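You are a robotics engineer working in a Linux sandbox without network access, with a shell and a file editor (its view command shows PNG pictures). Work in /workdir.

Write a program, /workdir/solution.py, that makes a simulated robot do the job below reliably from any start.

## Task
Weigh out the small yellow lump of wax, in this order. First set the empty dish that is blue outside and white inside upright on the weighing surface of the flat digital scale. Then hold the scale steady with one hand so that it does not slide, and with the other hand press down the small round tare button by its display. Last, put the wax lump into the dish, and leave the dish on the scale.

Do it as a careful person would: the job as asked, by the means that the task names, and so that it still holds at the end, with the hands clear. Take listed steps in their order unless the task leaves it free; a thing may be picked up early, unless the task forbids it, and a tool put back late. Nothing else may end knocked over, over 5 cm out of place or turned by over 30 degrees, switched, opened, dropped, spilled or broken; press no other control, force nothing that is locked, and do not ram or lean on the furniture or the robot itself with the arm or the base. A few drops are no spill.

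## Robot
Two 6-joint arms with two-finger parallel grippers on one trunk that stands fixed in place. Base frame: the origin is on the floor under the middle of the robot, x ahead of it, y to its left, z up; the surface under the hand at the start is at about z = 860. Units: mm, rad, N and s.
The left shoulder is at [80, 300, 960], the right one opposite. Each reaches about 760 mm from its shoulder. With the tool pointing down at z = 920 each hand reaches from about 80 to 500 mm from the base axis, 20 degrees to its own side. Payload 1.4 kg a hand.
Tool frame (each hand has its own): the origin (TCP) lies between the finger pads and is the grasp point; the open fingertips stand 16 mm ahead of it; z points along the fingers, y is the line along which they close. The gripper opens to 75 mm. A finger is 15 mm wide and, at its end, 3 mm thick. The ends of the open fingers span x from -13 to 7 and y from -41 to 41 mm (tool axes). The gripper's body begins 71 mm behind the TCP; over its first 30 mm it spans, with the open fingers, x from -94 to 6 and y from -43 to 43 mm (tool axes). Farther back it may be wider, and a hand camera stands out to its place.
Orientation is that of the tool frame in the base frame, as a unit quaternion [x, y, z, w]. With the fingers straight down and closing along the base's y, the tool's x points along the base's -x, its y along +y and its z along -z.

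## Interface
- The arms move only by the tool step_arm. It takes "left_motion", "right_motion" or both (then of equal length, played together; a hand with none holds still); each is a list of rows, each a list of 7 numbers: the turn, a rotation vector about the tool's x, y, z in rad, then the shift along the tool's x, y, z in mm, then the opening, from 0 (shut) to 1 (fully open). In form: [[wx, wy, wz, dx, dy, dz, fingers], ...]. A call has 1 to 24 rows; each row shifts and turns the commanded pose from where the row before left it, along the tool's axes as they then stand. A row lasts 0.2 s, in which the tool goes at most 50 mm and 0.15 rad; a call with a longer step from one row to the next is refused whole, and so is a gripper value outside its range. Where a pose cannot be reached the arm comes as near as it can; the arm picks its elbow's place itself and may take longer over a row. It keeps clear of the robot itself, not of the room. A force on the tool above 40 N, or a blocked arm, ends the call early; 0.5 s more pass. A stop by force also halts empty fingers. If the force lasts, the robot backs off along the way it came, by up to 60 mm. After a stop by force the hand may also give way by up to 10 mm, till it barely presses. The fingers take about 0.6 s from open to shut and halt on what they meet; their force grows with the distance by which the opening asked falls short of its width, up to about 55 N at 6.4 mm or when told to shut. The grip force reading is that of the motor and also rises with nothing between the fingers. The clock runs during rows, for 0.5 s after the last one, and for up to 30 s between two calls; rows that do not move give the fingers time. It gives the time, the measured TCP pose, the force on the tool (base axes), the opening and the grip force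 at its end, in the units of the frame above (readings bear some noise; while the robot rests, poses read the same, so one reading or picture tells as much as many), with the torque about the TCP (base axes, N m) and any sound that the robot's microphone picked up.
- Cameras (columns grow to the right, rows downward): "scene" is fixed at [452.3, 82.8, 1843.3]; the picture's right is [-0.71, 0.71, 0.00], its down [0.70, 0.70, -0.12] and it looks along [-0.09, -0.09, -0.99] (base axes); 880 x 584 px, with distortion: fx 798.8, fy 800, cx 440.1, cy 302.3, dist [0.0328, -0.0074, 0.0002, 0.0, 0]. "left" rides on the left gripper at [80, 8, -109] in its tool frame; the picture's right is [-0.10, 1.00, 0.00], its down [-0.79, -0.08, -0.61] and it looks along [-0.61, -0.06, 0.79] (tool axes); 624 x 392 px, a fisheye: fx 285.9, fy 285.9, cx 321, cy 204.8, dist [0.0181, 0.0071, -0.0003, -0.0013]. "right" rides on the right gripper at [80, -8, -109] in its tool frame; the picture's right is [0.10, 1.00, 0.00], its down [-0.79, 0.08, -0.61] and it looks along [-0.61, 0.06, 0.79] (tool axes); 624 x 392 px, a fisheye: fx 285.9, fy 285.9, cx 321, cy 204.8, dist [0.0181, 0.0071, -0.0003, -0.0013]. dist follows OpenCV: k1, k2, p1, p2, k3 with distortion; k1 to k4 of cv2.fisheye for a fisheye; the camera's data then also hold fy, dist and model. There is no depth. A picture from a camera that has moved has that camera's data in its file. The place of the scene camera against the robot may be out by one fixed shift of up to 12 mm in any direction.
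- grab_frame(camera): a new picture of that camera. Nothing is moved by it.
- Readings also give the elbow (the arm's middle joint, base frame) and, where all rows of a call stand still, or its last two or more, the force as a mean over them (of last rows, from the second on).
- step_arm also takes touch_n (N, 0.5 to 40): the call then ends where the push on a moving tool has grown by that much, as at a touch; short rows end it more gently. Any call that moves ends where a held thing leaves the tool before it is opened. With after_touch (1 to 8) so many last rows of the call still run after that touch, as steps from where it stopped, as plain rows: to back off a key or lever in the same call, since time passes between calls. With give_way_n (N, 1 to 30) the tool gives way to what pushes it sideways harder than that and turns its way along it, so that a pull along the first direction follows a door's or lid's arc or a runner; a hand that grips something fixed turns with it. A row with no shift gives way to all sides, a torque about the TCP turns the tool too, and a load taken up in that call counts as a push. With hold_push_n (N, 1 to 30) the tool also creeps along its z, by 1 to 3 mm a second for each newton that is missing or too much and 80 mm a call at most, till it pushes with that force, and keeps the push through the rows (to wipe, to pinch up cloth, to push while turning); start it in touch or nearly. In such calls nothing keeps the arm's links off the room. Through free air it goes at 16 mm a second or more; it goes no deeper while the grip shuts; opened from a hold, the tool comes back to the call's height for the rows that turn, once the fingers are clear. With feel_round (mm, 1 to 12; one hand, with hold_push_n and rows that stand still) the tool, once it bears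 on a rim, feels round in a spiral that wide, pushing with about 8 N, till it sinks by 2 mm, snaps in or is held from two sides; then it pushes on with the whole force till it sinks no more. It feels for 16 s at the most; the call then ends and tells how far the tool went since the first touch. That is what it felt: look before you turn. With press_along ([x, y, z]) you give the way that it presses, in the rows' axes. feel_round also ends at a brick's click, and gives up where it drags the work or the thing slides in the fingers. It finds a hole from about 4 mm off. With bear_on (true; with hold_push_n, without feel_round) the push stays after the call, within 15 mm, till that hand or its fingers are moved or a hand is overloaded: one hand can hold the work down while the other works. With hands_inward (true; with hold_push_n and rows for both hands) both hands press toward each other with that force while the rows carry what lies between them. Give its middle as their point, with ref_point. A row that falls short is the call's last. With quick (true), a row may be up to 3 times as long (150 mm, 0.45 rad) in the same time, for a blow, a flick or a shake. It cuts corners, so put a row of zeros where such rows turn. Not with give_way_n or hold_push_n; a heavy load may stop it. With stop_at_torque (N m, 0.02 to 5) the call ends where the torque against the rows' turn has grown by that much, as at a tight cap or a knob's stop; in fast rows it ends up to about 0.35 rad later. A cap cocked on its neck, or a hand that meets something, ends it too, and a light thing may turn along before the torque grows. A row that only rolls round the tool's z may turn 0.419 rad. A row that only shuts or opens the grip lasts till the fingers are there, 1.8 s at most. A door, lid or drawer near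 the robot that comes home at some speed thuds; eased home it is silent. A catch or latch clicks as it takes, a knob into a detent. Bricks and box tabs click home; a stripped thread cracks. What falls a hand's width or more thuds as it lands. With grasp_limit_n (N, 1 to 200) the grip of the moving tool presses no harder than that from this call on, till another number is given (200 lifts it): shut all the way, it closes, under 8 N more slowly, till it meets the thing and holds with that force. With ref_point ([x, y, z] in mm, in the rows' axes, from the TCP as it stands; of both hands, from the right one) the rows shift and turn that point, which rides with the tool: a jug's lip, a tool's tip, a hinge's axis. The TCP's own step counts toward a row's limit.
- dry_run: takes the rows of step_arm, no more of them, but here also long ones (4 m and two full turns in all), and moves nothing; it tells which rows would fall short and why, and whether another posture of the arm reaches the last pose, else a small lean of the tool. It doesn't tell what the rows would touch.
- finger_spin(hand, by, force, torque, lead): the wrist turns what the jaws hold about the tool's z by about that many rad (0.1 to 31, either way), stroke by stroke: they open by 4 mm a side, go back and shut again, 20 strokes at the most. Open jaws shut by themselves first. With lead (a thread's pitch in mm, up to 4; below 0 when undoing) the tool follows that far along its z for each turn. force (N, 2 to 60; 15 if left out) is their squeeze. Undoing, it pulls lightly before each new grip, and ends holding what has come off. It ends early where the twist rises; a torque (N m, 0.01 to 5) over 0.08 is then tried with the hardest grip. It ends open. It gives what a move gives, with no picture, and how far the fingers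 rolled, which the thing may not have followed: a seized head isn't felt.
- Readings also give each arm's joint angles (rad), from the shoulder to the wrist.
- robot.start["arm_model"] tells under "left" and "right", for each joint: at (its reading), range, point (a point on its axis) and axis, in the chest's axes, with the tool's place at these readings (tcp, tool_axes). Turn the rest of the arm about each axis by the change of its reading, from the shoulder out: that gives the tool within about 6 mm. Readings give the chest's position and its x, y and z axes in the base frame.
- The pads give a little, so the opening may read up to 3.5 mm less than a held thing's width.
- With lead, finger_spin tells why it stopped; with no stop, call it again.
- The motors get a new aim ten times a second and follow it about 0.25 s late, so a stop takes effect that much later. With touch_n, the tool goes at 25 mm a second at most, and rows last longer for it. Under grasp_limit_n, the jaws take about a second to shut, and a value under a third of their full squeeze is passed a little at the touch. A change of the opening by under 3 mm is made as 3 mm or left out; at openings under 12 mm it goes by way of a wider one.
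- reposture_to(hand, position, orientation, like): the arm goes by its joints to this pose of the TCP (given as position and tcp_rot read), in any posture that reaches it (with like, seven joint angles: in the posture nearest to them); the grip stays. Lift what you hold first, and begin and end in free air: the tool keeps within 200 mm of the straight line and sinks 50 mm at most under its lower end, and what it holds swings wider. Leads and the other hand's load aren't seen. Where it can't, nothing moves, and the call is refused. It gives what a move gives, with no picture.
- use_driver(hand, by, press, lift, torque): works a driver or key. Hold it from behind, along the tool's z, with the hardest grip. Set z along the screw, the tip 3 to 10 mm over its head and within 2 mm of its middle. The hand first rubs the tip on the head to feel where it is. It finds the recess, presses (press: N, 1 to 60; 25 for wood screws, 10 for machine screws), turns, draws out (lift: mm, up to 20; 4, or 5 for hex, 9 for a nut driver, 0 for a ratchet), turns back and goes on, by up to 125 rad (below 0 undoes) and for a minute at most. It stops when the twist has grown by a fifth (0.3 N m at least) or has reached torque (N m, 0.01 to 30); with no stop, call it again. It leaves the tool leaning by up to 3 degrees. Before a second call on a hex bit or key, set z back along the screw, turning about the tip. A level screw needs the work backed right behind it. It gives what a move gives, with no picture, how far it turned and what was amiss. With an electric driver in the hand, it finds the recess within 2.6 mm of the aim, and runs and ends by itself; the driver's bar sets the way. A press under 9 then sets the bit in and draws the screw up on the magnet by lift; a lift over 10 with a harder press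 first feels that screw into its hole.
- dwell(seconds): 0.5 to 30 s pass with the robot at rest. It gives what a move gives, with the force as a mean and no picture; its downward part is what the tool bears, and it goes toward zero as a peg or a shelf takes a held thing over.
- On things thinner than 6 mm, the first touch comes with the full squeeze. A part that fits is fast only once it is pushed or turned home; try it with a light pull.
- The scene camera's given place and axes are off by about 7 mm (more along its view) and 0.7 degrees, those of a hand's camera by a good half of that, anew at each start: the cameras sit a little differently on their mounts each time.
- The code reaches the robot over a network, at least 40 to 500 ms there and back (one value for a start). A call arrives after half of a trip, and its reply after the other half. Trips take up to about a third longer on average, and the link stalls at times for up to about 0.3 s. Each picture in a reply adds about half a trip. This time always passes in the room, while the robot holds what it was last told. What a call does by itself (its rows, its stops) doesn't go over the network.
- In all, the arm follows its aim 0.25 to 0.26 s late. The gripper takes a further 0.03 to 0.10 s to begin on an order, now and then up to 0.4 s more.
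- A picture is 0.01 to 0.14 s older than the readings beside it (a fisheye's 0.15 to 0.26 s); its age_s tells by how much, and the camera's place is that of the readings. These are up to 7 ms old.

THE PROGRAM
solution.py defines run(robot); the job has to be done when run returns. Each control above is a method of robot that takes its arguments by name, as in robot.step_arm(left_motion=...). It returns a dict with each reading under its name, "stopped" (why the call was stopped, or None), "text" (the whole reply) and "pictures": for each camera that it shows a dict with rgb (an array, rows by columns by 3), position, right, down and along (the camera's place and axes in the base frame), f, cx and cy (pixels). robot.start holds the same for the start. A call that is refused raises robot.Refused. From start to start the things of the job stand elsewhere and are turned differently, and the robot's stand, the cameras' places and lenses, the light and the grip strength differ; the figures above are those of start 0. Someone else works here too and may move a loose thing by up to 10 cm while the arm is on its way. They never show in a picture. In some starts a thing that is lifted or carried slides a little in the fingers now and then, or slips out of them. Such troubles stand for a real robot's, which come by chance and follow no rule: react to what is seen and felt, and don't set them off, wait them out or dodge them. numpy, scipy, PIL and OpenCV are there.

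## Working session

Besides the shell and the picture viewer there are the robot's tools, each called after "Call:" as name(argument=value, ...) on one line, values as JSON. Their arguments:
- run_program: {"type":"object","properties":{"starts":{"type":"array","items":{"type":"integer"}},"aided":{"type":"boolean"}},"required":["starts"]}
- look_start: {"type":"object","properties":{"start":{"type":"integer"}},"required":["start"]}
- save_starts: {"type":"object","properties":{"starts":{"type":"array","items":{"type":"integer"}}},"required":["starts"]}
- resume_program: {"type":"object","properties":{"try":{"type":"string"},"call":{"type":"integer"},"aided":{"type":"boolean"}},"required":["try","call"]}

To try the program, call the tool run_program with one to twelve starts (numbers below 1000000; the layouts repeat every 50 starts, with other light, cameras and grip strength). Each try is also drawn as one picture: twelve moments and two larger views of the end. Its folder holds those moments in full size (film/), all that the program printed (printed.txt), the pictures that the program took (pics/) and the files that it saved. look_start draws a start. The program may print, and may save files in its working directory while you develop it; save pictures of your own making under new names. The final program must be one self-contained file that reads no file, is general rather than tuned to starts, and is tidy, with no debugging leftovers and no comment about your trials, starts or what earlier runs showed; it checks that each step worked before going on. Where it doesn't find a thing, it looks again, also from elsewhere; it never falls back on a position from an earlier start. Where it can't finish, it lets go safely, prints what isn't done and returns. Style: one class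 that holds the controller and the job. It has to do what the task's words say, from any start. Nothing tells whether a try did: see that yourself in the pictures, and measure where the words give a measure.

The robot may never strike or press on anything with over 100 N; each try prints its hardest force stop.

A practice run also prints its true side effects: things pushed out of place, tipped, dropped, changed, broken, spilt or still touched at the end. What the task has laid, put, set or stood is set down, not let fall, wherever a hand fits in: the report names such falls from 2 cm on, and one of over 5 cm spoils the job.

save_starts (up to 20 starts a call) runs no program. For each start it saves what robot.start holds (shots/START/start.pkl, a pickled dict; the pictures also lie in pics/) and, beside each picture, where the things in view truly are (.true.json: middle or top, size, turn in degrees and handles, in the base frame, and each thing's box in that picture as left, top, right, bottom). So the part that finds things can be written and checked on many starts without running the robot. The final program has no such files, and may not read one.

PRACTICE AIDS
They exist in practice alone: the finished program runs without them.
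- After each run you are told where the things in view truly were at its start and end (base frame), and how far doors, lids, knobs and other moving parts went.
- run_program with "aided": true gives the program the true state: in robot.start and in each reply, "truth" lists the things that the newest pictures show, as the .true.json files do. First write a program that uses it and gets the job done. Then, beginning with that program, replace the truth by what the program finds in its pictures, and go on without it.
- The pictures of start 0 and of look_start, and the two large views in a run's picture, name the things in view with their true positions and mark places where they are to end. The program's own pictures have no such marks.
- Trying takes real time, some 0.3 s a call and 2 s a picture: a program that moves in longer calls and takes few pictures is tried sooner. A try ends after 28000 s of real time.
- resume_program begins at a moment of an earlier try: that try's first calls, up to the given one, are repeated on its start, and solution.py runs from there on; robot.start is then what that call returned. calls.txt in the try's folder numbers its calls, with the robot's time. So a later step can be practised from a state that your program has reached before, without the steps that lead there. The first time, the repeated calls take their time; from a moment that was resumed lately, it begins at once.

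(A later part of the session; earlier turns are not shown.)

```bash
cd /workdir; sed -n 1,420p solution.py
```

```text
"""Weigh out a lump of wax: dish on the scale, tare with the scale held, wax into the dish.

The scene camera gives the rough layout. Every grasp and press is aimed with the hand's own
camera, relative to its fingertips, and heights are found by touch. Units: mm, rad, N.
"""
from contextlib import suppress
from itertools import product
from types import SimpleNamespace

import cv2
import numpy as np
from scipy import ndimage
from scipy.spatial.transform import Rotation

UP = np.array([0.0, 0.0, 1.0])
TABLE_Z = 860.0
FARTHEST = 800.0  # No hand gets at a thing farther ahead than this.
HANDS = {"left": 1, "right": -1}
BACKLASH = np.array([0.0025, 0.011, 0.007, 0.005, 0.004, 0.004])  # How far each joint trails, at 500 mm reach.
LOOKOUTS = [(560, -380), (560, 260), (560, -220), (560, 100), (560, -60), (440, -380), (440, 260), (640, -140)]
STEPS = ["set the dish on the scale", "tare the scale while holding it", "put the wax into the dish"]

# The scale, in its own frame: origin in the middle of the glass, y away from the display.
SCALE_HALF = np.array([85.0, 110.0])
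SCALE_HEIGHT = 18.0
SCALE_CORNER = 20.0
GLASS = 5.0
DISPLAY = np.array([0.0, -86.0, 0.0])
DISPLAY_HALF = np.array([30.0, 12.0])
BUTTON = np.array([55.0, -86.0, 3.0])
BUTTON_RADIUS = 9.0
PAN = np.array([0.0, 18.0, 0.0])
HOLD = np.array([-57.0, -82.0, 0.0])  # Beside the display, where a push is not weighed.
ZERO_WIDTH = (23.0, 35.0)  # The width of "0 g" on the display; the dish's weight has a digit more.

DISH_RADIUS = 40.6
DISH_HEIGHT = 30.0
DISH_DEPTH = 22.5
WALL_SLOPE = 26.0  # Degrees from the vertical, just under the rim.
WAX_HEIGHT = 10.0

# The hand, in the tool frame. A finger's y counts outward from its pad.
FINGERTIP = np.array([[6.0, 0.0, 15.0], [-5.0, 0.0, 15.0]])
PINCH = np.array([-0.5, 0.0, 10.0])
RIM_GRIP = np.array([-8.0, 0.0, -4.0])
FINGER_END = np.array([[-23, 0, -8], [-16, 0, 3], [-5, 0, 14.5], [6, 0.6, 15], [6, 2.6, 15], [6, 4.9, 1], [6, 7, -12]])
FINGER = np.array([[7, -1, 16], [7, 4, 16], [7, 9, -12], [7, 25, -52], [7, 25, -68], [7, -1, -68],
                   [-6, -1, 16], [-18, -1, 3], [-62, -1, -55]], float)
FINGER_BALLS = np.array([[0, 2, 8, 9], [-6, 3, -10, 15], [-18, 8, -42, 28]], float)
BODY_BALLS = np.array([[-18, -32, -86, 27], [-18, 32, -86, 27], [-70, -32, -86, 27], [-70, 32, -86, 27],
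                       [-45, 0, -125, 38], [35, 0, -115, 20], [86, 0, -117, 25]], float)


# ---------------------------------------------------------------- geometry and kinematics

def turn(vector):
    return Rotation.from_rotvec(vector).as_matrix()


def turn_of(matrix):
    return Rotation.from_matrix(matrix).as_rotvec()


def length(vector):
    return np.linalg.norm(vector, axis=-1)


def unit(vector):
    return vector / length(vector)[..., None]


def apart(a, b):
    """Distance as seen from above."""
    return length((a - b)[..., :2])


def spot_on(thing, point):
    return thing.at + point @ turn(thing.yaw * UP).T


def beyond_scale(scale, points):
    """How far the points lie outside the scale's outline, as seen from above."""
    local = (points - scale.at) @ turn(scale.yaw * UP)
    return length(np.maximum(np.abs(local[..., :2]) - SCALE_HALF, 0))


def on_pan(dish, scale, within):
    return apart(dish.at, spot_on(scale, PAN)) < within


def read_arm(start, hand):
    model = start["arm_model"][hand]
    chest, chest_axes = np.array(start["chest position"]), np.array(start["chest axes"])
    used = np.ptp(model["range"], axis=1) > 0
    limits = np.array(model["range"])[used] + [0.16, -0.16]  # The end stops may come sooner than the readings say.
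    arm = SimpleNamespace(
        used=used, zero=np.array(model["at"])[used], limits=limits,
        pivots=chest + np.array(model["point"])[used] @ chest_axes,
        hinges=unit(np.array(model["axis"])[used] @ chest_axes), tcp=chest + np.array(model["tcp"]) @ chest_axes,
        axes=Rotation.from_matrix((np.array(model["tool_axes"]) @ chest_axes).T).as_matrix())
    upper, fore = np.diff(arm.pivots[1:4], axis=0)
    bend = np.arctan2(np.cross(upper, fore) @ arm.hinges[2], upper @ fore)
    arm.limits[2, 0] = arm.zero[2] - bend + 0.4  # The elbow is never quite straightened.
    return arm


def forward(arm, joints):
    """Tool places and axes, and the joints' pivots and hinges, for rows of joint angles."""
    axes, origin = np.tile(np.eye(3), (len(joints), 1, 1)), np.zeros((len(joints), 3))
    pivots, hinges = [], []
    for pivot, hinge, angles in zip(arm.pivots, arm.hinges, (joints - arm.zero).T):
        pivots.append(origin + axes @ pivot)
        hinges.append(axes @ hinge)
        axes = axes @ turn(np.outer(angles, hinge))
        origin = pivots[-1] - axes @ pivot
    return origin + axes @ arm.tcp, axes @ arm.axes, np.stack(pivots, 1), np.stack(hinges, 1)


def inverse(arm, tcp, axes, lever=100.0):
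    """Joint angles that come nearest to each pose, and by how much they miss it (a radian counts as lever mm)."""
    joints = np.tile(arm.zero, (len(tcp), 1))
    for _ in range(40):
        at, turned, pivots, hinges = forward(arm, joints)
        error = np.c_[tcp - at, lever * turn_of(axes @ turned.transpose(0, 2, 1))]
        effect = np.concatenate([np.cross(hinges, at[:, None] - pivots), lever * hinges], 2)
        square = effect @ effect.transpose(0, 2, 1) + np.multiply.outer(100 + 200 * length(error), np.eye(6))
        pull = (effect @ error[..., None])[..., 0]
        low, high = np.maximum(arm.limits[:, 0] - joints, -0.4), np.minimum(arm.limits[:, 1] - joints, 0.4)
        step, stiff = np.zeros_like(joints), np.zeros_like(joints)
        for _ in range(3):  # A joint that would pass its bound is held there, and the others make up for it.
            step = np.linalg.solve(square + stiff[..., None] * np.eye(6), (pull + stiff * step)[..., None])[..., 0]
            stiff[(step < low) | (step > high)] = 1e9
            step = np.clip(step, low, high)
        joints += step
    return joints, length(error)


def arm_balls(arm, joints, gap):
    """Middles and radii of balls that cover fingers, gripper, camera, wrist and forearm."""
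    tcp, axes, pivots, hinges = forward(arm, joints)
    finger = FINGER_BALLS + [0, gap / 2, 0, 0]
    tool = np.vstack([finger, finger * [1, -1, 1, 1], BODY_BALLS])
    wrist = [pivots[:, 4] + hinges[:, 4] * along for along in (-45, 0, 30)]
    forearm = [pivots[:, 3] + (pivots[:, 2] - pivots[:, 3]) * share for share in (0, 0.25, 0.5)]
    middles = np.concatenate([tcp[:, None] + tool[:, :3] @ axes.transpose(0, 2, 1), np.stack(wrist + forearm, 1)], 1)
    return middles, np.r_[tool[:, 3], [40.0] * 6]


def tool_axes(heading, tilt, lean, roll):
    """Fingers down, tilted ahead along the heading, leant sideways and rolled; all in degrees."""
    angles = np.stack(np.broadcast_arrays(heading, -np.asarray(tilt), lean), -1)
    return (Rotation.from_euler("ZYX", angles, degrees=True).as_matrix() @ np.diag([-1.0, 1.0, -1.0])
            @ turn(np.multiply.outer(np.radians(roll), UP)))


def slant(axes):
    """By how much the fingers point away from straight down."""
    return np.arccos(np.clip(-axes[..., 2, 2], -1, 1))


def lowest_edge(axes):
    """Where the shut fingers, held so, first touch a level top: from the TCP, in base axes."""
    front = np.clip(0.5 - 2.5 * axes[..., 2, :1], 0, 1)
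    return (axes @ (FINGERTIP[1] + front * (FINGERTIP[0] - FINGERTIP[1]))[..., None])[..., 0]


def options(*choices):
    return np.array(list(product(*choices)), float).T


# ---------------------------------------------------------------- cameras

def make_view(picture):
    rgb = np.ascontiguousarray(picture["rgb"], np.uint8)
    r, g, b = cv2.split(np.log(rgb.astype(np.float32) + 40))
    axes = np.array([picture[name] for name in ("right", "down", "along")], float).T
    at = np.array(picture["position"], float)
    return SimpleNamespace(
        rgb=rgb, tones=cv2.merge([(r + g + b) / 3, g - (r + b) / 2, r - b]), free=np.ones(r.shape, np.uint8),
        at=at, axes=Rotation.from_matrix(axes).as_matrix(), tip=None,
        focal=np.array([picture["f"], picture.get("fy", picture["f"])]), dist=np.array(picture["dist"], float),
        middle=np.array([picture["cx"], picture["cy"]]), fisheye=picture["model"] == "fisheye")


def project(view, points):
    x, y, z = np.moveaxis((points - view.at) @ view.axes, -1, 0)
    d = view.dist
    if view.fisheye:
        r = np.hypot(x, y) + 1e-9
        t = np.minimum(np.arctan2(r, z), 1.6)
        k = t * np.polyval([d[3], d[2], d[1], d[0], 1], t * t) / r
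        flat = np.stack([x * k, y * k], -1)
    else:
        x, y = x / np.maximum(z, 1), y / np.maximum(z, 1)
        r2 = np.minimum(x * x + y * y, 1.5)
        k = np.polyval([d[4], d[1], d[0], 1], r2) + 2 * (d[2] * y + d[3] * x)
        flat = np.stack([x * k + d[3] * r2, y * k + d[2] * r2], -1)
    return flat * view.focal + view.middle


def rays(view, pixels):
    matrix = np.array([[view.focal[0], 0, view.middle[0]], [0, view.focal[1], view.middle[1]], [0, 0, 1]])
    undistort = cv2.fisheye.undistortPoints if view.fisheye else cv2.undistortPoints
    flat = undistort(np.asarray(pixels, float).reshape(-1, 1, 2), matrix, view.dist).reshape(-1, 2)
    return unit(np.c_[flat, np.ones(len(flat))]) @ view.axes.T


def at_height(view, point, z):
    """Where the line of sight through the point comes to height z."""
    return view.at + (point - view.at) * (z - view.at[2]) / (point[2] - view.at[2])


def sample(image, pixels, how=cv2.INTER_LINEAR):
    pixels = np.asarray(pixels, np.float32)
    grid = pixels[None] if pixels.ndim == 2 else pixels
    values = cv2.remap(image, grid, None, how, borderMode=cv2.BORDER_REPLICATE)
    return values[0] if pixels.ndim == 2 else values


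def seen(view, pixels):
    inside = ((pixels > 3) & (pixels < np.array(view.free.shape[::-1]) - 4)).all(-1)
    return inside & (sample(view.free, pixels, cv2.INTER_NEAREST) > 0)


def hide_fingers(view, tcp, axes, gap):
    for side in (-1, 1):
        corners = (FINGER + [0, gap / 2, 0]) * [1, side, 1]
        ends = np.array(list(product(corners, corners)))
        lines = ends[:, :1] + np.linspace(0, 1, 9)[:, None] * (ends[:, 1:] - ends[:, :1])
        cv2.polylines(view.free, list(np.round(project(view, tcp + lines @ axes.T)).astype(np.int32)), False, 0, 3)
    view.free[-50:] = 0
    view.free[:] = ~ndimage.binary_fill_holes(view.free == 0)


def finger_offset(view, corners):
    """By how many pixels the dark, grey end of a finger lies off its expected corners, and how clearly."""
    pixels = project(view, corners)
    along = np.diff(pixels, axis=0)
    out = unit(along[:, ::-1] * [1, -1])
    out = np.tile(out * np.sign(np.sum(out * (pixels[:-1] - pixels.mean(0)))), (5, 1)) * 1.5
    points = (pixels[:-1] + np.linspace(0.1, 0.9, 5)[:, None, None] * along).reshape(-1, 2)
    offsets = np.mgrid[-30:30:0.4, -30:30:0.4].reshape(2, -1).T
    log = cv2.GaussianBlur(np.log(view.rgb.astype(np.float32) + 15), (0, 0), 0.7)
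    light_and_warmth = cv2.merge([log.max(2), log[..., 0] - log[..., 2]])
    outside, inside = (sample(light_and_warmth, offsets[:, None] + points + step) for step in (out, -out))
    marks = np.mean(np.sqrt(np.maximum(outside - inside, 0).sum(-1)), 1)
    return offsets[marks.argmax()], marks.max()


def camera_shift(view, tcp, axes, gap):
    """By how much a hand camera's given place is out (tool axes), judged by the open fingertips."""
    sights, across = [], axes[:, 1] * gap
    for side in (-1, 1):
        offset, mark = finger_offset(view, tcp + ((FINGER_END + [0, gap / 2, 0]) * [1, side, 1]) @ axes.T)
        if mark < 0.4:
            return None
        sights.append(rays(view, project(view, tcp + axes @ FINGERTIP[0] + side * across / 2) + offset)[0])
    ranges = np.linalg.lstsq(np.c_[-sights[0], sights[1]], across, rcond=None)[0]
    miss = length(ranges[1] * sights[1] - ranges[0] * sights[0] - across)
    shift = FINGERTIP[0] - (view.at + ranges @ sights / 2 - tcp) @ axes
    return shift if miss < 1.8 and length(shift) < 22 else None


# ---------------------------------------------------------------- finding things

def steps(span, spacing):
    count = int(round(span / spacing))
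    return (np.arange(count) + 0.5) / max(count, 1)


def outline(middle, half, corner, spacing):
    """Points and outward normals round a rectangle with rounded corners."""
    points, normals = [], []
    inner = np.asarray(half, float) - corner
    for quarter, sign in enumerate(([1, 1], [-1, 1], [-1, -1], [1, -1])):
        out = np.array([np.cos(quarter * np.pi / 2), np.sin(quarter * np.pi / 2)])
        along = np.array([-out[1], out[0]])
        side = 2 * abs(along @ inner)
        for s in steps(side, spacing):
            points.append(out * (abs(out @ inner) + corner) + along * side * (s - 0.5))
            normals.append(out)
        for s in steps(corner * np.pi / 2, spacing):
            normals.append(out * np.cos(s * np.pi / 2) + along * np.sin(s * np.pi / 2))
            points.append(inner * sign + corner * normals[-1])
    zeros = np.zeros(len(points))
    return np.c_[points, zeros] + middle, np.c_[normals, zeros]


def edge_model(*parts):
    """Join (points, normals, sign) parts; sign 1 is brighter outside, -1 inside, 0 either."""
    return SimpleNamespace(points=np.vstack([p[0] for p in parts]), normals=np.vstack([p[1] for p in parts]),
                           sign=np.concatenate([np.broadcast_to(p[2], len(p[0])) for p in parts]))


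def scale_edges(eye):
    """The scale's edges as they show from eye (in the scale's frame)."""
    points, normals = outline(np.zeros(3), SCALE_HALF, SCALE_CORNER, 6)
    near = np.sum((eye - points) * normals, 1) > 0
    points[near, 2] -= GLASS
    return edge_model((points, normals, near.astype(int)), (*outline(DISPLAY, DISPLAY_HALF, 0, 3), -1),
                      (*outline(BUTTON, [BUTTON_RADIUS] * 2, BUTTON_RADIUS, 3.5), 0))


def dish_edges(eye):
    return edge_model((*outline(np.zeros(3), [DISH_RADIUS] * 2, DISH_RADIUS, 4), -1))


# A thing's place is the middle of its top. The weights are for brightness, greenness and warmth.
SCALE = SimpleNamespace(edges=scale_edges, contrast=np.diag([1.0, 1.5, 1.0]), brighter=np.array([1.0, 2.0, 0.0]),
                        height=SCALE_HEIGHT, yaws=np.radians(np.arange(-180, 180, 4.0)))
DISH = SimpleNamespace(edges=dish_edges, contrast=np.diag([0.25, 0.0, 1.0]), brighter=np.array([0.1, 0.0, 1.0]),
                       height=DISH_HEIGHT, yaws=np.zeros(1))


def edge_distances(tones, kind):
    """Distance to the nearest edge: 16 maps by the way it brightens, then 8 by direction alone."""
    fine = cv2.merge([cv2.GaussianBlur(c, (0, 0), s) for c, s in zip(cv2.split(tones), (0.8, 1.2, 1.2))])
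    gy, gx = np.gradient(fine, axis=(0, 1))
    cx, cy = gx @ kind.contrast, gy @ kind.contrast
    spread, skew = np.sum(cx * cx - cy * cy, -1), 2 * np.sum(cx * cy, -1)
    angle = np.arctan2(skew, spread) / 2
    angle += np.pi * (np.cos(angle) * (gx @ kind.brighter) + np.sin(angle) * (gy @ kind.brighter) < 0)
    size = np.hypot(spread, skew) ** 0.5
    size = np.minimum(size / np.clip(2 * np.median(size), 0.006, 0.017) * 100, 20000)
    edges = cv2.Canny((size * np.cos(angle)).astype(np.int16), (size * np.sin(angle)).astype(np.int16),
                      100, 170, L2gradient=True) > 0
    edges &= (size > 1.25 * cv2.GaussianBlur(size, (0, 0), 3)) | (size > 600)
    maps = [cv2.distanceTransform((~edges | (np.cos(angle - k * np.pi / 8) < 0.93)).astype(np.uint8), cv2.DIST_L2, 5)
            for k in range(16)]
    return np.array(maps + [np.minimum(maps[k], maps[k + 8]) for k in range(8)])


def edge_slots(outward, sign):
    """Which of the distance maps holds edges with these normals in the picture."""
    k = np.round(np.arctan2(outward[:, 1], outward[:, 0]) / (np.pi / 8)).astype(int)
    return np.where(sign == 0, 16 + k % 8, (k + 8 * (sign < 0)) % 16)


def sweep(view, kind, count, pitch=2.0):
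    """The likeliest places and turns of a thing anywhere on the table, best first."""
    x, y = np.meshgrid(np.arange(240, FARTHEST + 120, pitch), np.arange(-600, 600, pitch))
    places = np.stack([x, y, np.full_like(x, TABLE_Z + kind.height)], -1)
    pixels = project(view, places)
    match = np.maximum(1 - edge_distances(sample(view.tones, pixels), kind) / 2.5, 0)
    model = kind.edges(1000 * UP)
    pad = int(length(model.points).max() / pitch) + 2
    match = np.pad(np.where(seen(view, pixels), match, np.float32(0.15)), ((0, 0), (pad, pad), (pad, pad)))
    rows, columns = x.shape
    totals = []
    for yaw in kind.yaws:
        cells = np.round(model.points @ turn(yaw * UP).T / pitch).astype(int) + pad
        slots = edge_slots(model.normals @ turn(yaw * UP).T, model.sign)
        totals.append(sum(match[k, r:r + rows, c:c + columns] for k, (c, r, _) in zip(slots, cells)) / len(slots))
    total, turns = np.max(totals, 0), np.argmax(totals, 0)
    total[x > FARTHEST + 40] = 0
    if view.tip is not None:  # A hand's camera shows far things too flat to tell them apart.
        total[apart(places, view.at) > 2.2 * (view.at[2] - TABLE_Z - kind.height)] = 0
    peaks = map(tuple, np.argwhere((total == ndimage.maximum_filter(total, 21)) & (total > 0.2)))
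    best = sorted(peaks, key=lambda peak: -total[peak])[:count]
    return [SimpleNamespace(at=places[peak], yaw=kind.yaws[turns[peak]]) for peak in best]


def evolve(score, crowd, size, rounds, random):
    """Improve the best of a crowd of guesses by differential evolution; best first."""
    marks = score(crowd)
    order = np.argsort(-marks)[:size]
    crowd, marks = crowd[order], marks[order]
    for _ in range(rounds):
        a, b, c = random.integers(size, size=(3, size))
        trial = crowd + random.uniform(0.2, 0.8, (size, 1)) * (crowd[a] - crowd[b])
        trial += random.uniform(0, 0.6, (size, 1)) * (crowd[np.argsort(-marks)[c // 5]] - crowd)
        new = score(trial)
        crowd[new > marks] = trial[new > marks]
        marks = np.maximum(marks, new)
    return crowd[np.argsort(-marks)], marks.max()


def fit(view, kind, guess):
    """Lay a thing's edges on the picture near a guess.

    A hand truly leans by some degrees against its readings. That lean about the fingertips is
    fitted too and taken out, so the result tells where the thing lies from the fingertips.
    """
    pivot = guess.at if view.tip is None else view.tip
    spread = np.array([3, 3, 5, 0.01, 0.01, 0.03] if view.tip is None else [14, 14, 8, 0.04, 0.04, 0.05])
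    spread[5] *= len(kind.yaws) > 1
    model = kind.edges((view.at - guess.at) @ turn(guess.yaw * UP))
    maps = edge_distances(view.tones, kind)
    stack = maps.reshape(-1, maps.shape[2])

    def pixels(crowd, points):
        x = crowd * spread
        level = points @ turn(np.outer(guess.yaw + x[:, 5], UP)).transpose(0, 2, 1)
        level += (guess.at - pivot + x[:, :3])[:, None]
        return project(view, pivot + level @ turn(x[:, 3:] * [1, 1, 0]).transpose(0, 2, 1))

    def slots_at(member):
        here, along, out = (pixels(member[None], model.points + step)[0]
                            for step in (0, np.cross(UP, model.normals), model.normals))
        across = (along - here)[:, ::-1] * [1, -1]
        return edge_slots(across * np.sign(np.sum(across * (out - here), 1))[:, None], model.sign)

    def gaps(crowd):
        where = pixels(crowd, model.points)
        return sample(stack, where + np.outer(slots, [0, maps.shape[1]])), seen(view, where)

    def score(crowd):
        gap, visible = gaps(crowd)
        return np.where(visible, np.maximum(1 - gap / reach, 0), 0.3).mean(1) - 0.003 * np.sum(crowd ** 2, 1)

    random = np.random.default_rng(0)
    results = []
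    for _ in range(1 if view.tip is None else 3):
        crowd, slots = random.normal(size=(1500, 6)), slots_at(np.zeros(6))
        for reach, size, rounds in ((12, 250, 10), (7, 150, 14), (4, 80, 16), (2.5, 40, 30)):
            crowd, mark = evolve(score, crowd, size, rounds, random)
            slots = slots_at(crowd[0]) if reach <= 4 else slots
        results.append((mark, crowd[:1], slots))
    mark, best, slots = max(results, key=lambda result: result[0])
    gap, visible = gaps(best)
```

```bash
cd /workdir; sed -n 420,720p solution.py
```

```text
    gap, visible = gaps(best)
    x = best[0] * spread
    return SimpleNamespace(at=guess.at + x[:3], yaw=guess.yaw + x[5], mark=mark,
                           share=np.sum((gap < 1.5) & visible) / max(visible.sum(), 0.45 * visible.size),
                           pixels=lambda points: pixels(best, points)[0])


def balanced(view):
    """The picture's logarithmic colours, with the pale table as zero."""
    log = np.log(cv2.GaussianBlur(view.rgb.astype(np.float32), (0, 0), 0.8) + 12)
    unclipped = log[view.rgb.max(2) < 252]
    return log - np.median(unclipped[unclipped[:, 2] >= np.percentile(unclipped[:, 2], 85)], 0)


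def has_dish_colours(view, dish):
    """White inside, and some blue on the rim or the outer wall."""
    colours = balanced(view)

    def on_rings(*rings):
        pixels = dish.pixels(np.vstack([outline(z * UP, [r, r], r, 3)[0] for r, z in rings]))
        return sample(colours, pixels)[seen(view, pixels)]

    inside, outside = on_rings((16, 0), (24, 0), (30, 0), (35, 0)), on_rings((41.5, 0), (43, 0), (41, -4), (39, -9))
    if len(inside) < 15 or len(outside) < 20:
        return False
    r, g, b = np.median(inside, 0)
    white = g > -1.0 and 0.0 < r - b < 0.35 and abs(g - (r + b) / 2) < 0.1
    return white and r - b - np.percentile(outside[:, 0] - outside[:, 2], 5) > 0.15


def support(view, scale, point, height):
    """The height of what a thing so high, seen at this point, stands on: the scale or the table."""
    glass = TABLE_Z + SCALE_HEIGHT
    return glass if scale and beyond_scale(scale, at_height(view, point, glass + height)) == 0 else TABLE_Z


def settled(view, kind, thing, scale=None):
    """The thing, moved along the line of sight until it stands on its support."""
    thing.at = at_height(view, thing.at, support(view, scale, thing.at, kind.height) + kind.height)
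    return thing


def find(view, kind, guess=None, scale=None):
    """The scale or the dish: near the guess if it is clearly there, else wherever the picture shows it."""
    def fits(guesses, share):
        things = [fit(view, kind, each) for each in guesses]
        return [thing for thing in things if thing.share > share and (kind is SCALE or has_dish_colours(view, thing))]

    things = fits([guess], 0.55) if guess else []
    if not things or things[0].share < 0.75:
        guesses = [settled(view, kind, each, scale) for each in sweep(view, kind, 3)]
        things += fits(guesses, 0.5 if kind is DISH and view.tip is None else 0.65)
    return max(things, key=lambda thing: thing.mark, default=None)


def find_wax(view, z, near, within, whole=True):
    """The yellow blob of the lump's size (or a sliver of it) nearest to a place, with its middle at height z."""
    smallest, palest = ((7, 11), 0.26) if whole else ((2.5, 8), 0.22)
    r, g, b = cv2.split(balanced(view))
    yellow, hue = np.minimum(r, g + 0.05) - b, (r - g) / np.maximum(r - b, 0.01)
    labels, _ = ndimage.label(ndimage.binary_fill_holes((yellow > 0.2) & (hue < 0.3)))
    circle = outline(np.zeros(3), [1, 1], 1, 0.25)[0][:, :2]
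    lumps = []
    for label, box in enumerate(ndimage.find_objects(labels), 1):
        rows, columns = np.argwhere(labels[box] == label).T + [[box[0].start], [box[1].start]]
        if len(rows) < 20 or np.median(yellow[rows, columns]) < palest or np.median(hue[rows, columns]) > 0.24:
            continue
        middle = np.array([columns.mean(), rows.mean()])
        sight = rays(view, middle)[0]
        pixel = abs((z - view.at[2]) / sight[2]) / view.focal[0]
        size = 4 * np.sqrt(np.abs(np.linalg.eigvalsh(np.cov(columns, rows)))) * pixel
        around = sample(r - b, middle + circle * 2 * np.sqrt(len(rows) / np.pi))
        if sight[2] < 0 and all(size > smallest) and size[1] < 28 and np.percentile(around, 65) < 0.28:
            middle[1] = min(middle[1], rows.max() - 5.5 / pixel)  # Something may hide its near side.
            lumps.append(SimpleNamespace(at=at_height(view, view.at + rays(view, middle)[0], z), yaw=0.0))
    lumps = [lump for lump in lumps if apart(lump.at, near) < within and lump.at[0] < FARTHEST]
    return min(lumps, key=lambda lump: apart(lump.at, near), default=None)


def text_width(view, scale):
    """How wide the writing on the display is, or None if it cannot be made out."""
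    x, y = np.meshgrid(np.arange(-27.5, 28, 0.5), np.arange(-7.5, 8, 0.5))
    pixels = scale.pixels(DISPLAY + np.stack([x, y, 0 * x], -1).reshape(-1, 3)).reshape(*x.shape, 2)
    if seen(view, pixels).mean() < 0.97:
        return None
    face = cv2.GaussianBlur(sample(view.rgb.astype(np.float32).mean(2), pixels), (0, 0), 1)
    ink = np.sort(1 - face / np.maximum(ndimage.grey_closing(face, (31, 25)), 1), 0)[-10:].mean(0)
    width = np.ptp(x[0, ink >= 0.5 * ink.max()])
    return width if ink.max() > 0.15 and width > ZERO_WIDTH[0] else None


# ---------------------------------------------------------------- the robot

class Weigher:
    """Moves both arms and does the job. A step that goes wrong raises RuntimeError and is tried anew."""

    def __init__(self, robot):
        self.robot = robot
        self.reading = robot.start
        self.arms = {hand: read_arm(robot.start, hand) for hand in HANDS}
        self.opening = dict.fromkeys(HANDS, 1.0)
        self.lag = {hand: np.zeros(6) for hand in HANDS}
        self.shift = dict.fromkeys(HANDS)
        self.load = dict.fromkeys(HANDS)
        self.scale = self.dish = self.wax = self.display = None
        self.mishaps = []
        self.pressed = False
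        self.press_force = 5
        self.leeway = 22.0
        for hand in HANDS:
            self.hand_view(hand, robot.start["pictures"][hand])

    # Readings and moves

    def pose(self, hand):
        return (np.array(self.reading[f"{hand}_position"], float),
                Rotation.from_quat(self.reading[f"{hand}_tcp_rot"]).as_matrix())

    def joints(self, hand):
        return np.array(self.reading[f"{hand}_joint angles"])[self.arms[hand].used]

    def gap(self, hand):
        return self.reading[f"{hand}_finger_gap"]

    def fingertip(self, hand):
        tcp, axes = self.pose(hand)
        return tcp + axes @ FINGERTIP[0]

    def play(self, hand, rows, **settings):
        """Play the rows; gives False if they were cut short because a held thing settled in the fingers."""
        rows = [[*map(float, row), self.opening[hand]] for row in rows]
        for first in range(0, len(rows), 24):
            self.reading = self.robot.step_arm(**{f"{hand}_motion": rows[first:first + 24]}, **settings)
            stop = self.reading["stopped"]
            if stop and "held thing" in stop and self.gap(hand) > 1:
                return False
            if stop:
                raise RuntimeError(f"the {hand} hand was stopped ({stop})")
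        return True

    def grip(self, hand, gap, **settings):
        self.opening[hand] = min(gap / 75, 1.0)
        self.play(hand, np.zeros((4, 6)), **settings)

    def trail(self, hand, change, tcp):
        """Note how the joints trail their command after turning by that much; the shoulder does so more far out."""
        most = BACKLASH * [1, apart(tcp, self.arms[hand].pivots[0]) / 500, 1, 1, 1, 1]
        self.lag[hand] = np.clip(self.lag[hand] + 6 * change, -most, most)
        return self.lag[hand]

    def way(self, hand, tcp, axes, shares):
        """Poses along the straight line to a pose, with the tool turning as its joints can turn it."""
        arm = self.arms[hand]
        here, turned = self.pose(hand)
        first, last = inverse(arm, np.array([here, tcp]), np.array([turned, axes]), lever=40.0)[0]
        return here + np.outer(shares, tcp - here), forward(arm, first + np.outer(shares, last - first))[1]

    def rows_to(self, hand, tcp, axes, pace):
        """Rows for a straight, eased move, kept within the arm's reach and led by the joints' backlash."""
        arm = self.arms[hand]
        here, turned = self.pose(hand)
        _, frames = self.way(hand, tcp, axes, np.linspace(0, 1, 9))
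        twist = length(turn_of(frames[:-1].transpose(0, 2, 1) @ frames[1:])).sum()
        count = int(max(length(tcp - here) / pace, twist / 0.1) * 1.4) + 2
        line, frames = self.way(hand, tcp, axes, (1 - np.cos(np.linspace(0, np.pi, count + 1))) / 2)
        joints, _ = inverse(arm, line, frames, lever=40.0)
        if length(forward(arm, joints)[0] - line).max() > 12:
            raise RuntimeError(f"the way leads out of the {hand} arm's reach")
        lag = self.lag[hand]
        leads = [self.trail(hand, change, place) - lag for change, place in zip(np.diff(joints, axis=0), line[1:])]
        places, frames = forward(arm, joints[1:] + leads)[:2]
        back = np.concatenate([[turned], frames[:-1]]).transpose(0, 2, 1)
        turns = turn_of(back @ frames)
        shifts = (back @ np.diff(places, axis=0, prepend=[here])[..., None])[..., 0]
        turns *= 0.14 / np.maximum(length(turns), 0.14)[:, None]
        shifts *= 48 / np.maximum(length(shifts), 48)[:, None]
        return np.vstack([np.c_[turns, shifts], np.zeros(6)])

    def move(self, hand, tcp, axes=None, within=12.0, pace=30.0):
        """Go to a pose, and make up for the soft joints until the readings are near it."""
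        axes = self.pose(hand)[1] if axes is None else axes
        for _ in range(4):
            self.play(hand, self.rows_to(hand, tcp, axes, pace))
            here = self.pose(hand)[0]
            if apart(here, tcp) < within and abs(here[2] - tcp[2]) < max(within, 6):
                return
        if length(here - tcp) > within + 12:
            raise RuntimeError(f"the {hand} hand does not get to its place")

    def rise(self, hand, height, within=6.0):
        self.move(hand, self.pose(hand)[0] + height * UP, within=within, pace=15.0)

    def bear_down(self, hand, force, expected, way=-UP, **settings):
        """Sink onto what lies about the expected distance along the way, and push on it."""
        (start, axes), joints = self.pose(hand), self.joints(hand)
        rows, along = np.zeros((10 + int(expected / 3), 6)), [float(part) for part in way @ axes]
        for _ in range(2):
            if self.play(hand, rows, hold_push_n=force, press_along=along, **settings):
                break
        self.trail(hand, self.joints(hand) - joints, start)
        if (self.pose(hand)[0] - start) @ way > expected + 22:
            raise RuntimeError(f"the {hand} hand found nothing under it")

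    def park(self, hand):
        """Lift the hand clear and take it to its side of the table, out of the scene camera's way."""
        tcp, axes = self.pose(hand)
        side = np.array([300.0, 520.0 * HANDS[hand], TABLE_Z + 105])
        if apart(tcp, side) > 30:
            if tcp[2] < TABLE_Z + 85:
                self.move(hand, tcp + (TABLE_Z + 95 - tcp[2]) * (UP + axes[:, 2] / axes[2, 2]) / 2)
            self.move(hand, side, tool_axes(40 * HANDS[hand], 12, 0, 0))

    # Choosing postures

    def heading(self, hand, spot):
        x, y, _ = spot - self.arms[hand].pivots[0]
        return np.degrees(np.arctan2(y, x))

    def room(self, balls, radii):
        """Free space round each ball: to the table, and to the scale and the dish."""
        z = balls[..., 2]
        things = np.full(z.shape, np.inf)
        if self.scale:
            things = np.hypot(beyond_scale(self.scale, balls), np.maximum(z - TABLE_Z - SCALE_HEIGHT, 0))
        if self.dish:
            over = np.maximum(z - self.dish.at[2], 0)
            things = np.minimum(things, np.hypot(np.maximum(apart(balls, self.dish.at) - DISH_RADIUS, 0), over))
        return z - TABLE_Z - radii, things - radii

    def postures(self, hand, tcp, axes, gap=0.0, cost=0.0, free_fingers=False):
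        """Rate poses: within reach with some to spare, upright, with a steep view and room for the hand."""
        arm = self.arms[hand]
        joints, miss = inverse(arm, tcp, axes)
        _, spare = inverse(arm, tcp + 15 * UP + 8 * unit((tcp - arm.pivots[0]) * [1, 1, 0]), axes)
        balls, radii = arm_balls(arm, joints, gap)
        table, things = self.room(balls, radii)
        fingers = 2 * len(FINGER_BALLS)
        room = np.c_[table[:, fingers:], things[:, 0 if free_fingers else fingers:]].min(1)
        sight = np.degrees(np.arccos(np.clip(axes[:, 2] @ unit(BODY_BALLS[-1, :3] - FINGERTIP[0]), -1, 1)))
        cost = (cost + 20 * miss + 4 * spare + 4 * np.abs(joints - self.joints(hand))[:, 4:].sum(1)
                + np.maximum(np.degrees(slant(axes)) - 15, 0) + 0.6 * np.maximum(sight - 30, 0)
                + 3 * np.maximum(22 - room, 0) + np.minimum(room, 0) ** 2)
        for place, turned in self.mishaps:  # What keeps failing in one posture is tried in another.
            cost += 10 * (apart(tcp, place) < 120) * np.maximum(0.8 - length(turn_of(axes @ turned.T)), 0)
        return [SimpleNamespace(tcp=tcp[i], axes=axes[i], balls=balls[i], radii=radii, cost=cost[i])
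                for i in np.argsort(cost)]

    def rim_posture(self, hand, rim, slack=(0,)):
        """One finger inside the dish's near wall and one outside; the dish may stand nearer by the slack."""
        swing, tilt, nearer = options(range(-30, 31, 10), np.arange(WALL_SLOPE, 59, 2), slack)
        heading = self.heading(hand, rim) + swing
        ahead = turn(np.outer(np.radians(heading), UP))[:, :, 0]
        axes = tool_axes(heading, tilt, 0, 90 * HANDS[hand])
        tcp = rim - ahead * (DISH_RADIUS + nearer[:, None]) - axes @ RIM_GRIP
        return self.postures(hand, tcp, axes, 42, 0.3 * nearer + 0.1 * abs(swing))[0]

    def pinch_posture(self, hand, ground, gap, in_dish=False):
        """Both fingertips on the ground, on either side of a place. Tilted ahead, less of the pads comes low."""
        swing, tilt = options(range(-120, 121, 10), range(0 if in_dish else -24, 47, 3))
        axes = tool_axes(self.heading(hand, ground) + swing, tilt, 0, 0)
        tcp = ground - (axes @ PINCH) * [1, 1, 0] - np.outer((axes[:, 2] @ FINGERTIP.T).min(1), UP)
        return self.postures(hand, tcp, axes, gap, 0.3 * np.maximum(tilt, 0), free_fingers=not in_dish)[0]

    def poke_postures(self, hand, spot, short=0.0):
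        """The shut fingers' lowest edge on a place, or pointing at it from so far short of it."""
        tilt, lean, roll = options(range(10, 46, 5), range(-30, 31, 10), range(-90, 91, 30))
        axes = tool_axes(self.heading(hand, spot), tilt, lean, roll)
        return self.postures(hand, spot - lowest_edge(axes) - short * axes[:, :, 2], axes)

    def two_hand_postures(self, holder, presser):
        """Postures for holding the scale and pressing its button that keep the hands well apart."""
        holds = self.poke_postures(holder, spot_on(self.scale, HOLD))[:120]
        presses = self.poke_postures(presser, spot_on(self.scale, BUTTON))[:120]
        others = np.array([[press.balls + rise * UP for rise in (0, 30, 60)] for press in presses])
        pairs = []
        for hold in holds:
            between = length(others[..., None, :] - hold.balls) - hold.radii - hold.radii[:, None]
            crowding = 4 * np.maximum(40 - between.min((1, 2, 3)), 0)
            costs = 0.7 * hold.cost + crowding + [press.cost for press in presses]
            pairs.append((costs.min(), hold, presses[costs.argmin()]))
        return min(pairs, key=lambda pair: pair[0])[1:]

    # Looking

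    def hand_view(self, hand, picture):
        view = make_view(picture)
        tcp, axes = self.pose(hand)
        if self.shift[hand] is None and self.gap(hand) > 35:
            self.shift[hand] = camera_shift(view, tcp, axes, self.gap(hand))
        if self.shift[hand] is not None:
            view.at += axes @ self.shift[hand]
        hide_fingers(view, tcp, axes, self.gap(hand))
        view.tip = self.fingertip(hand)
        return view

    def look(self, camera):
        picture = self.robot.grab_frame(camera=camera)["pictures"][camera]
        view = self.hand_view(camera, picture) if camera in HANDS else make_view(picture)
        for hand in HANDS.keys() - {camera}:
            balls, radii = arm_balls(self.arms[hand], self.joints(hand)[None], self.gap(hand))
            for ball, radius in zip(balls[0], radii):
```

```bash
cd /workdir; sed -n 720,1010p solution.py
```

```text
            for ball, radius in zip(balls[0], radii):
                if (ball - view.at) @ view.axes[:, 2] > 0:
                    size = radius * view.focal[0] / max(length(ball - view.at), radius)
                    cv2.circle(view.free, tuple(int(p) for p in project(view, ball)), int(size), 0, -1)
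        return view

    def peek(self, x, y):
        """Point the nearer hand at a place from well above it, for a picture."""
        hand = "left" if y > 0 else "right"
        posture = self.poke_postures(hand, np.array([x, y, TABLE_Z + 20]), short=140.0)[0]
        self.grip(hand, 75)
        self.move(hand, posture.tcp, posture.axes)
        view = self.look(hand)
        self.park(hand)
        return view

    def views(self):
        """The scene camera's view, then the hands' views: first of the scale's parts, then of all the table."""
        yield self.look("scene")
        lookouts, parts = list(LOOKOUTS), [PAN, DISPLAY]
        while lookouts:
            yield self.peek(*(spot_on(self.scale, parts.pop(0))[:2] if self.scale and parts else lookouts.pop(0)))

    def see_wax(self, view):
        wax = find_wax(view, TABLE_Z + 20, self.scale.at if self.scale else np.array([550.0, -100.0, TABLE_Z]), 420)
        if wax:
            wax.in_dish = self.dish and apart(at_height(view, wax.at, self.dish.at[2]), self.dish.at) < DISH_RADIUS - 4
            wax.ground = (self.dish.at[2] - DISH_DEPTH if wax.in_dish
                          else support(view, self.scale, wax.at, WAX_HEIGHT / 2))
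            wax.at = at_height(view, wax.at, wax.ground + WAX_HEIGHT / 2)
        return wax

    def survey(self, *wanted):
        """Find everything afresh, looking from more places until the wanted things have been seen."""
        self.scale = self.dish = self.wax = self.display = None
        for view in self.views():
            scale = find(view, SCALE, self.scale)
            if scale:
                self.scale, self.display = settled(view, SCALE, scale), text_width(view, scale) or self.display
            dish = find(view, DISH, self.dish, self.scale)
            if dish:
                self.dish = settled(view, DISH, dish, self.scale)
            self.wax = self.see_wax(view) or self.wax
            missing = [name for name in wanted if getattr(self, name) is None]
            if not missing:
                return
        raise RuntimeError(f"cannot see the {' or the '.join(missing)}")

    def locate(self, view, kind, guess):
        thing = find(view, kind, guess, self.scale if kind is DISH else None)
        if thing is None or apart(thing.at, guess.at) > 140:
            raise RuntimeError(f"the hand cannot see the {'scale' if kind is SCALE else 'dish'}")
        return thing

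    def locate_wax(self, view, guess, z):
        wax = find_wax(view, z, guess.at, 160) or find_wax(view, z, guess.at, 30, whole=False)
        if wax is None:
            raise RuntimeError("the hand cannot see the wax")
        return wax

    def locate_scale_with_dish(self, view, guess):
        scale = self.locate(view, SCALE, guess)
        expected = spot_on(scale, (self.dish.at - self.scale.at) @ turn(self.scale.yaw * UP))
        dish = find(view, DISH, SimpleNamespace(at=expected, yaw=0.0), scale)
        clear = dish and dish.share > 0.75 and apart(dish.at, expected) < 130
        if (clear and not on_pan(dish, scale, within=46.0)) or apart(scale.at, self.scale.at) > 55:
            raise RuntimeError("the scale or the dish was moved")
        return scale

    def close_in(self, hand, thing, plan, locate):
        """Hover over a thing and look, then again from lower down; gives the posture for where it is."""
        def hover(height):
            back = posture.axes[:, 2] / posture.axes[2, 2]
            self.move(hand, posture.tcp + height * back, posture.axes, within=8.0)
            found = locate(self.look(hand), thing)
            return found, found.at - thing.at

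        posture = plan(thing)
        for _ in range(3):
            thing, change = hover(70)
            steady = length(change[:2]) < 35
            if steady:  # Then the change is the scene camera's error, which all things share.
                for known in filter(None, (self.scale, self.dish, self.wax)):
                    known.at = known.at + change * [1, 1, 0]
            before, posture = posture, plan(thing)
            if steady and length(turn_of(posture.axes.T @ before.axes)) < 0.6:
                thing, change = hover(30)
                posture.tcp = posture.tcp + change
                if length(change[:2]) < 25:
                    return thing, posture
                break
        raise RuntimeError("a thing was moved as the hand came near")

    # Handling

    def take(self, hand, name, force, widths):
        self.grip(hand, 0, grasp_limit_n=force)
        if not widths[0] < self.gap(hand) < widths[1]:
            self.grip(hand, self.gap(hand) + 20)
            raise RuntimeError(f"the {hand} hand missed the {name}")
        tcp, axes = self.pose(hand)
        self.load[hand] = SimpleNamespace(name=name, thinnest=widths[0], tcp=tcp, axes=axes)

    def holds(self, hand):
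        return self.load[hand] and self.gap(hand) > self.load[hand].thinnest

    def carry(self, hand, tcp, axes=None, within=8.0):
        """Go in short stages, which keeps a low load at its height, and make sure that it is still there."""
        here, turned = self.pose(hand)
        shares = np.linspace(0, 1, int(apart(here, tcp) / 70) + 2)[1:]
        for share, place, frame in zip(shares, *self.way(hand, tcp, turned if axes is None else axes, shares)):
            self.move(hand, place, frame, within if share == 1 else 8.0, pace=16.0)
            if not self.holds(hand):
                raise RuntimeError(f"the {self.load[hand].name} slipped out of the {hand} hand")

    def set_down(self, hand, drop):
        self.bear_down(hand, 1, drop)
        self.grip(hand, self.gap(hand) + 15)
        self.load[hand] = None

    def withdraw(self):
        """Put back whatever is still held, and take both hands away."""
        for hand in sorted(HANDS, key=lambda hand: -self.pose(hand)[0][2]):
            if self.holds(hand):
                self.grip(hand, 0)
            if self.holds(hand):
                origin = self.load[hand]
                self.carry(hand, np.r_[origin.tcp[:2], self.pose(hand)[0][2]], origin.axes)
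                self.carry(hand, origin.tcp + 15 * UP)
                self.set_down(hand, 15)
            self.load[hand] = None
            self.park(hand)

    def let_go(self):
        """Lower whatever could not be put back straight down, and release it there."""
        for hand in filter(self.holds, HANDS):
            with suppress(RuntimeError, self.robot.Refused):
                self.set_down(hand, self.pose(hand)[0][2] - TABLE_Z)
                self.park(hand)

    # The job

    def take_dish(self, hand):
        """Slide the fingers over the dish's wall till the outer one meets the ground, check, and shut them."""
        self.grip(hand, 42)
        dish, posture = self.close_in(hand, self.dish, lambda dish: self.rim_posture(hand, dish.at),
                                      lambda view, dish: self.locate(view, DISH, dish))
        along = posture.axes[:, 2]
        self.move(hand, posture.tcp - 22 * along, posture.axes, within=3.0)
        self.bear_down(hand, 1, 26, way=along)
        rim = self.locate(self.look(hand), DISH, dish).at - DISH_RADIUS * unit(along * [1, 1, 0])
        tcp, axes = self.pose(hand)
        if np.abs((rim - tcp) @ axes - RIM_GRIP).max() > 16:
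            raise RuntimeError("the dish's wall is not between the fingers")
        self.take(hand, "dish", 12, (1, 20))

    def place_dish(self):
        def onto_pan(hand, scale):
            return self.rim_posture(hand, spot_on(scale, PAN) + DISH_HEIGHT * UP, slack=(0, 8, 16))

        hand = min(HANDS, key=lambda hand: self.rim_posture(hand, self.dish.at).cost + onto_pan(hand, self.scale).cost)
        self.take_dish(hand)

        (tcp, axes), scale = self.pose(hand), self.scale
        dip = DISH_RADIUS * max(slant(axes) - slant(onto_pan(hand, scale).axes), 0)
        tcp = tcp + (TABLE_Z + SCALE_HEIGHT + DISH_HEIGHT + 20 + dip - self.dish.at[2]) * UP
        self.carry(hand, tcp, within=4.0)
        for _ in range(4):
            posture = onto_pan(hand, scale)
            self.carry(hand, np.r_[posture.tcp[:2], tcp[2]], posture.axes)
            before, scale = scale, self.locate(self.look(hand), SCALE, scale)
            if apart(scale.at, before.at) < 8:
                self.leeway = min(self.leeway + 6, 38)
                return self.set_down(hand, 20 + dip)
        raise RuntimeError("the dish does not come over the weighing surface")

    def poke(self, hand, axes, point, scale, force, **settings):
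        """Push the shut fingers on a point of the scale; gives the scale as this hand saw it."""
        def plan(scale):
            return SimpleNamespace(tcp=spot_on(scale, point) - lowest_edge(axes), axes=axes)

        self.grip(hand, 0, grasp_limit_n=25)
        scale, _ = self.close_in(hand, scale, plan, self.locate_scale_with_dish)
        self.move(hand, plan(scale).tcp + 12 * UP, axes, within=2.5, pace=10.0)
        self.bear_down(hand, force, 12, **settings)
        return scale

    def tare(self):
        holder, presser = HANDS if spot_on(self.scale, HOLD)[1] > spot_on(self.scale, BUTTON)[1] else reversed(HANDS)
        hold, press = self.two_hand_postures(holder, presser)
        scale = self.poke(holder, hold.axes, HOLD, self.scale, 6, bear_on=True)
        scale.at[2] = self.scale.at[2]
        self.poke(presser, press.axes, BUTTON, scale, self.press_force)
        self.pressed = True
        self.press_force = min(self.press_force + 2, 11)
        self.rise(presser, 30)
        self.robot.dwell(seconds=1.0)

    def take_wax(self, hand):
        """Set the fingertips down round the lump, check from there that it lies between the pads, and pinch it."""
        ground = self.wax.ground
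        self.grip(hand, 40)
        wax, posture = self.close_in(hand, self.wax,
                                     lambda wax: self.pinch_posture(hand, np.r_[wax.at[:2], ground], 40),
                                     lambda view, wax: self.locate_wax(view, wax, ground + WAX_HEIGHT / 2))
        over = posture.tcp + 16 * UP
        for allowed in (2.5, 2.5, 3.0, 3.5, 4.0):
            self.move(hand, over, posture.axes, within=2.5, pace=10.0)
            over = self.pose(hand)[0]
            self.bear_down(hand, 1, 16)
            self.grip(hand, 27)
            tcp, axes = self.pose(hand)
            wax = find_wax(self.look(hand), tcp[2] + min(FINGERTIP @ axes[2]), wax.at, 160) or wax
            off = (wax.at - tcp - axes @ PINCH) * [1, 1, 0]
            if abs(np.cross(off, axes[:, 1])[2]) < allowed and abs(off @ axes[:, 1]) < 5:
                self.take(hand, "wax", 8, (5, 24))
                self.carry(hand, tcp + 12 * UP)
                return self.grip(hand, 0)
            if length(off) > 30:
                break
            over = np.r_[(over + off)[:2], tcp[2] + 14]
            self.grip(hand, 40)
            self.rise(hand, 14)
        raise RuntimeError("the wax is not between the fingers")

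    def place_wax(self):
        def into_dish(hand):
            return self.pinch_posture(hand, self.dish.at - DISH_DEPTH * UP, 20, in_dish=True)

        hand = min(HANDS, key=lambda hand: self.pinch_posture(hand, self.wax.at, 40).cost + into_dish(hand).cost)
        self.take_wax(hand)

        tcp = self.load[hand].tcp + (TABLE_Z + SCALE_HEIGHT + 18 - self.wax.ground) * UP
        self.carry(hand, tcp, within=4.0)
        posture = into_dish(hand)
        way = (posture.tcp - tcp) * [1, 1, 0]
        tcp = tcp + unit(way) * max(length(way) - 85, 0)
        self.carry(hand, tcp, posture.axes)
        self.carry(hand, tcp + DISH_HEIGHT * UP, posture.axes, within=6.0)
        dish, over = self.dish, np.r_[posture.tcp[:2], tcp[2] + DISH_HEIGHT]
        for _ in range(4):
            self.carry(hand, over, posture.axes, within=6.0)
            view = self.look(hand)
            before, dish = dish, self.locate(view, DISH, dish)
            scale = find(view, SCALE, self.scale)
            if scale and not on_pan(dish, scale, within=46.0):
                raise RuntimeError("the dish was moved")
            posture.tcp = posture.tcp + dish.at - before.at
            if apart(dish.at, before.at) < 10:
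                self.carry(hand, posture.tcp + 13 * UP, posture.axes, within=4.0)
                return self.set_down(hand, 13)
            over = posture.tcp + (DISH_DEPTH + 16) * UP
        raise RuntimeError("the wax does not come over the dish")

    def steps_done(self):
        """How many of the steps hold, as the cameras show it now."""
        self.survey("scale", "dish", *(("display", "wax") if self.pressed else ()))
        filled = self.pressed and self.wax.in_dish
        if not on_pan(self.dish, self.scale, within=48.0 if filled else 38.0 if self.pressed else self.leeway):
            self.pressed = filled
            return 0
        if filled:
            return 3
        return 2 if self.pressed and self.display < ZERO_WIDTH[1] else 1

    def run(self):
        done, troubles = 0, 0
        for rounds_left in reversed(range(22)):
            try:
                self.withdraw()
                for hand in HANDS:
                    if self.shift[hand] is None:
                        self.peek(560, 250 * HANDS[hand])
                done = self.steps_done()
                if done == len(STEPS) or troubles > 9 or not rounds_left:
                    break
                (self.place_dish, self.tare, self.place_wax)[done]()
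            except (RuntimeError, self.robot.Refused) as trouble:
                print(f"Trouble: {trouble}.")
                self.mishaps += map(self.pose, HANDS)
                troubles += 1
                if troubles > 12:
                    break
        self.let_go()
        print("Not done: " + "; ".join(STEPS[done:]) + "." if STEPS[done:] else "The wax is weighed out.")


def run(robot):
    Weigher(robot).run()
```

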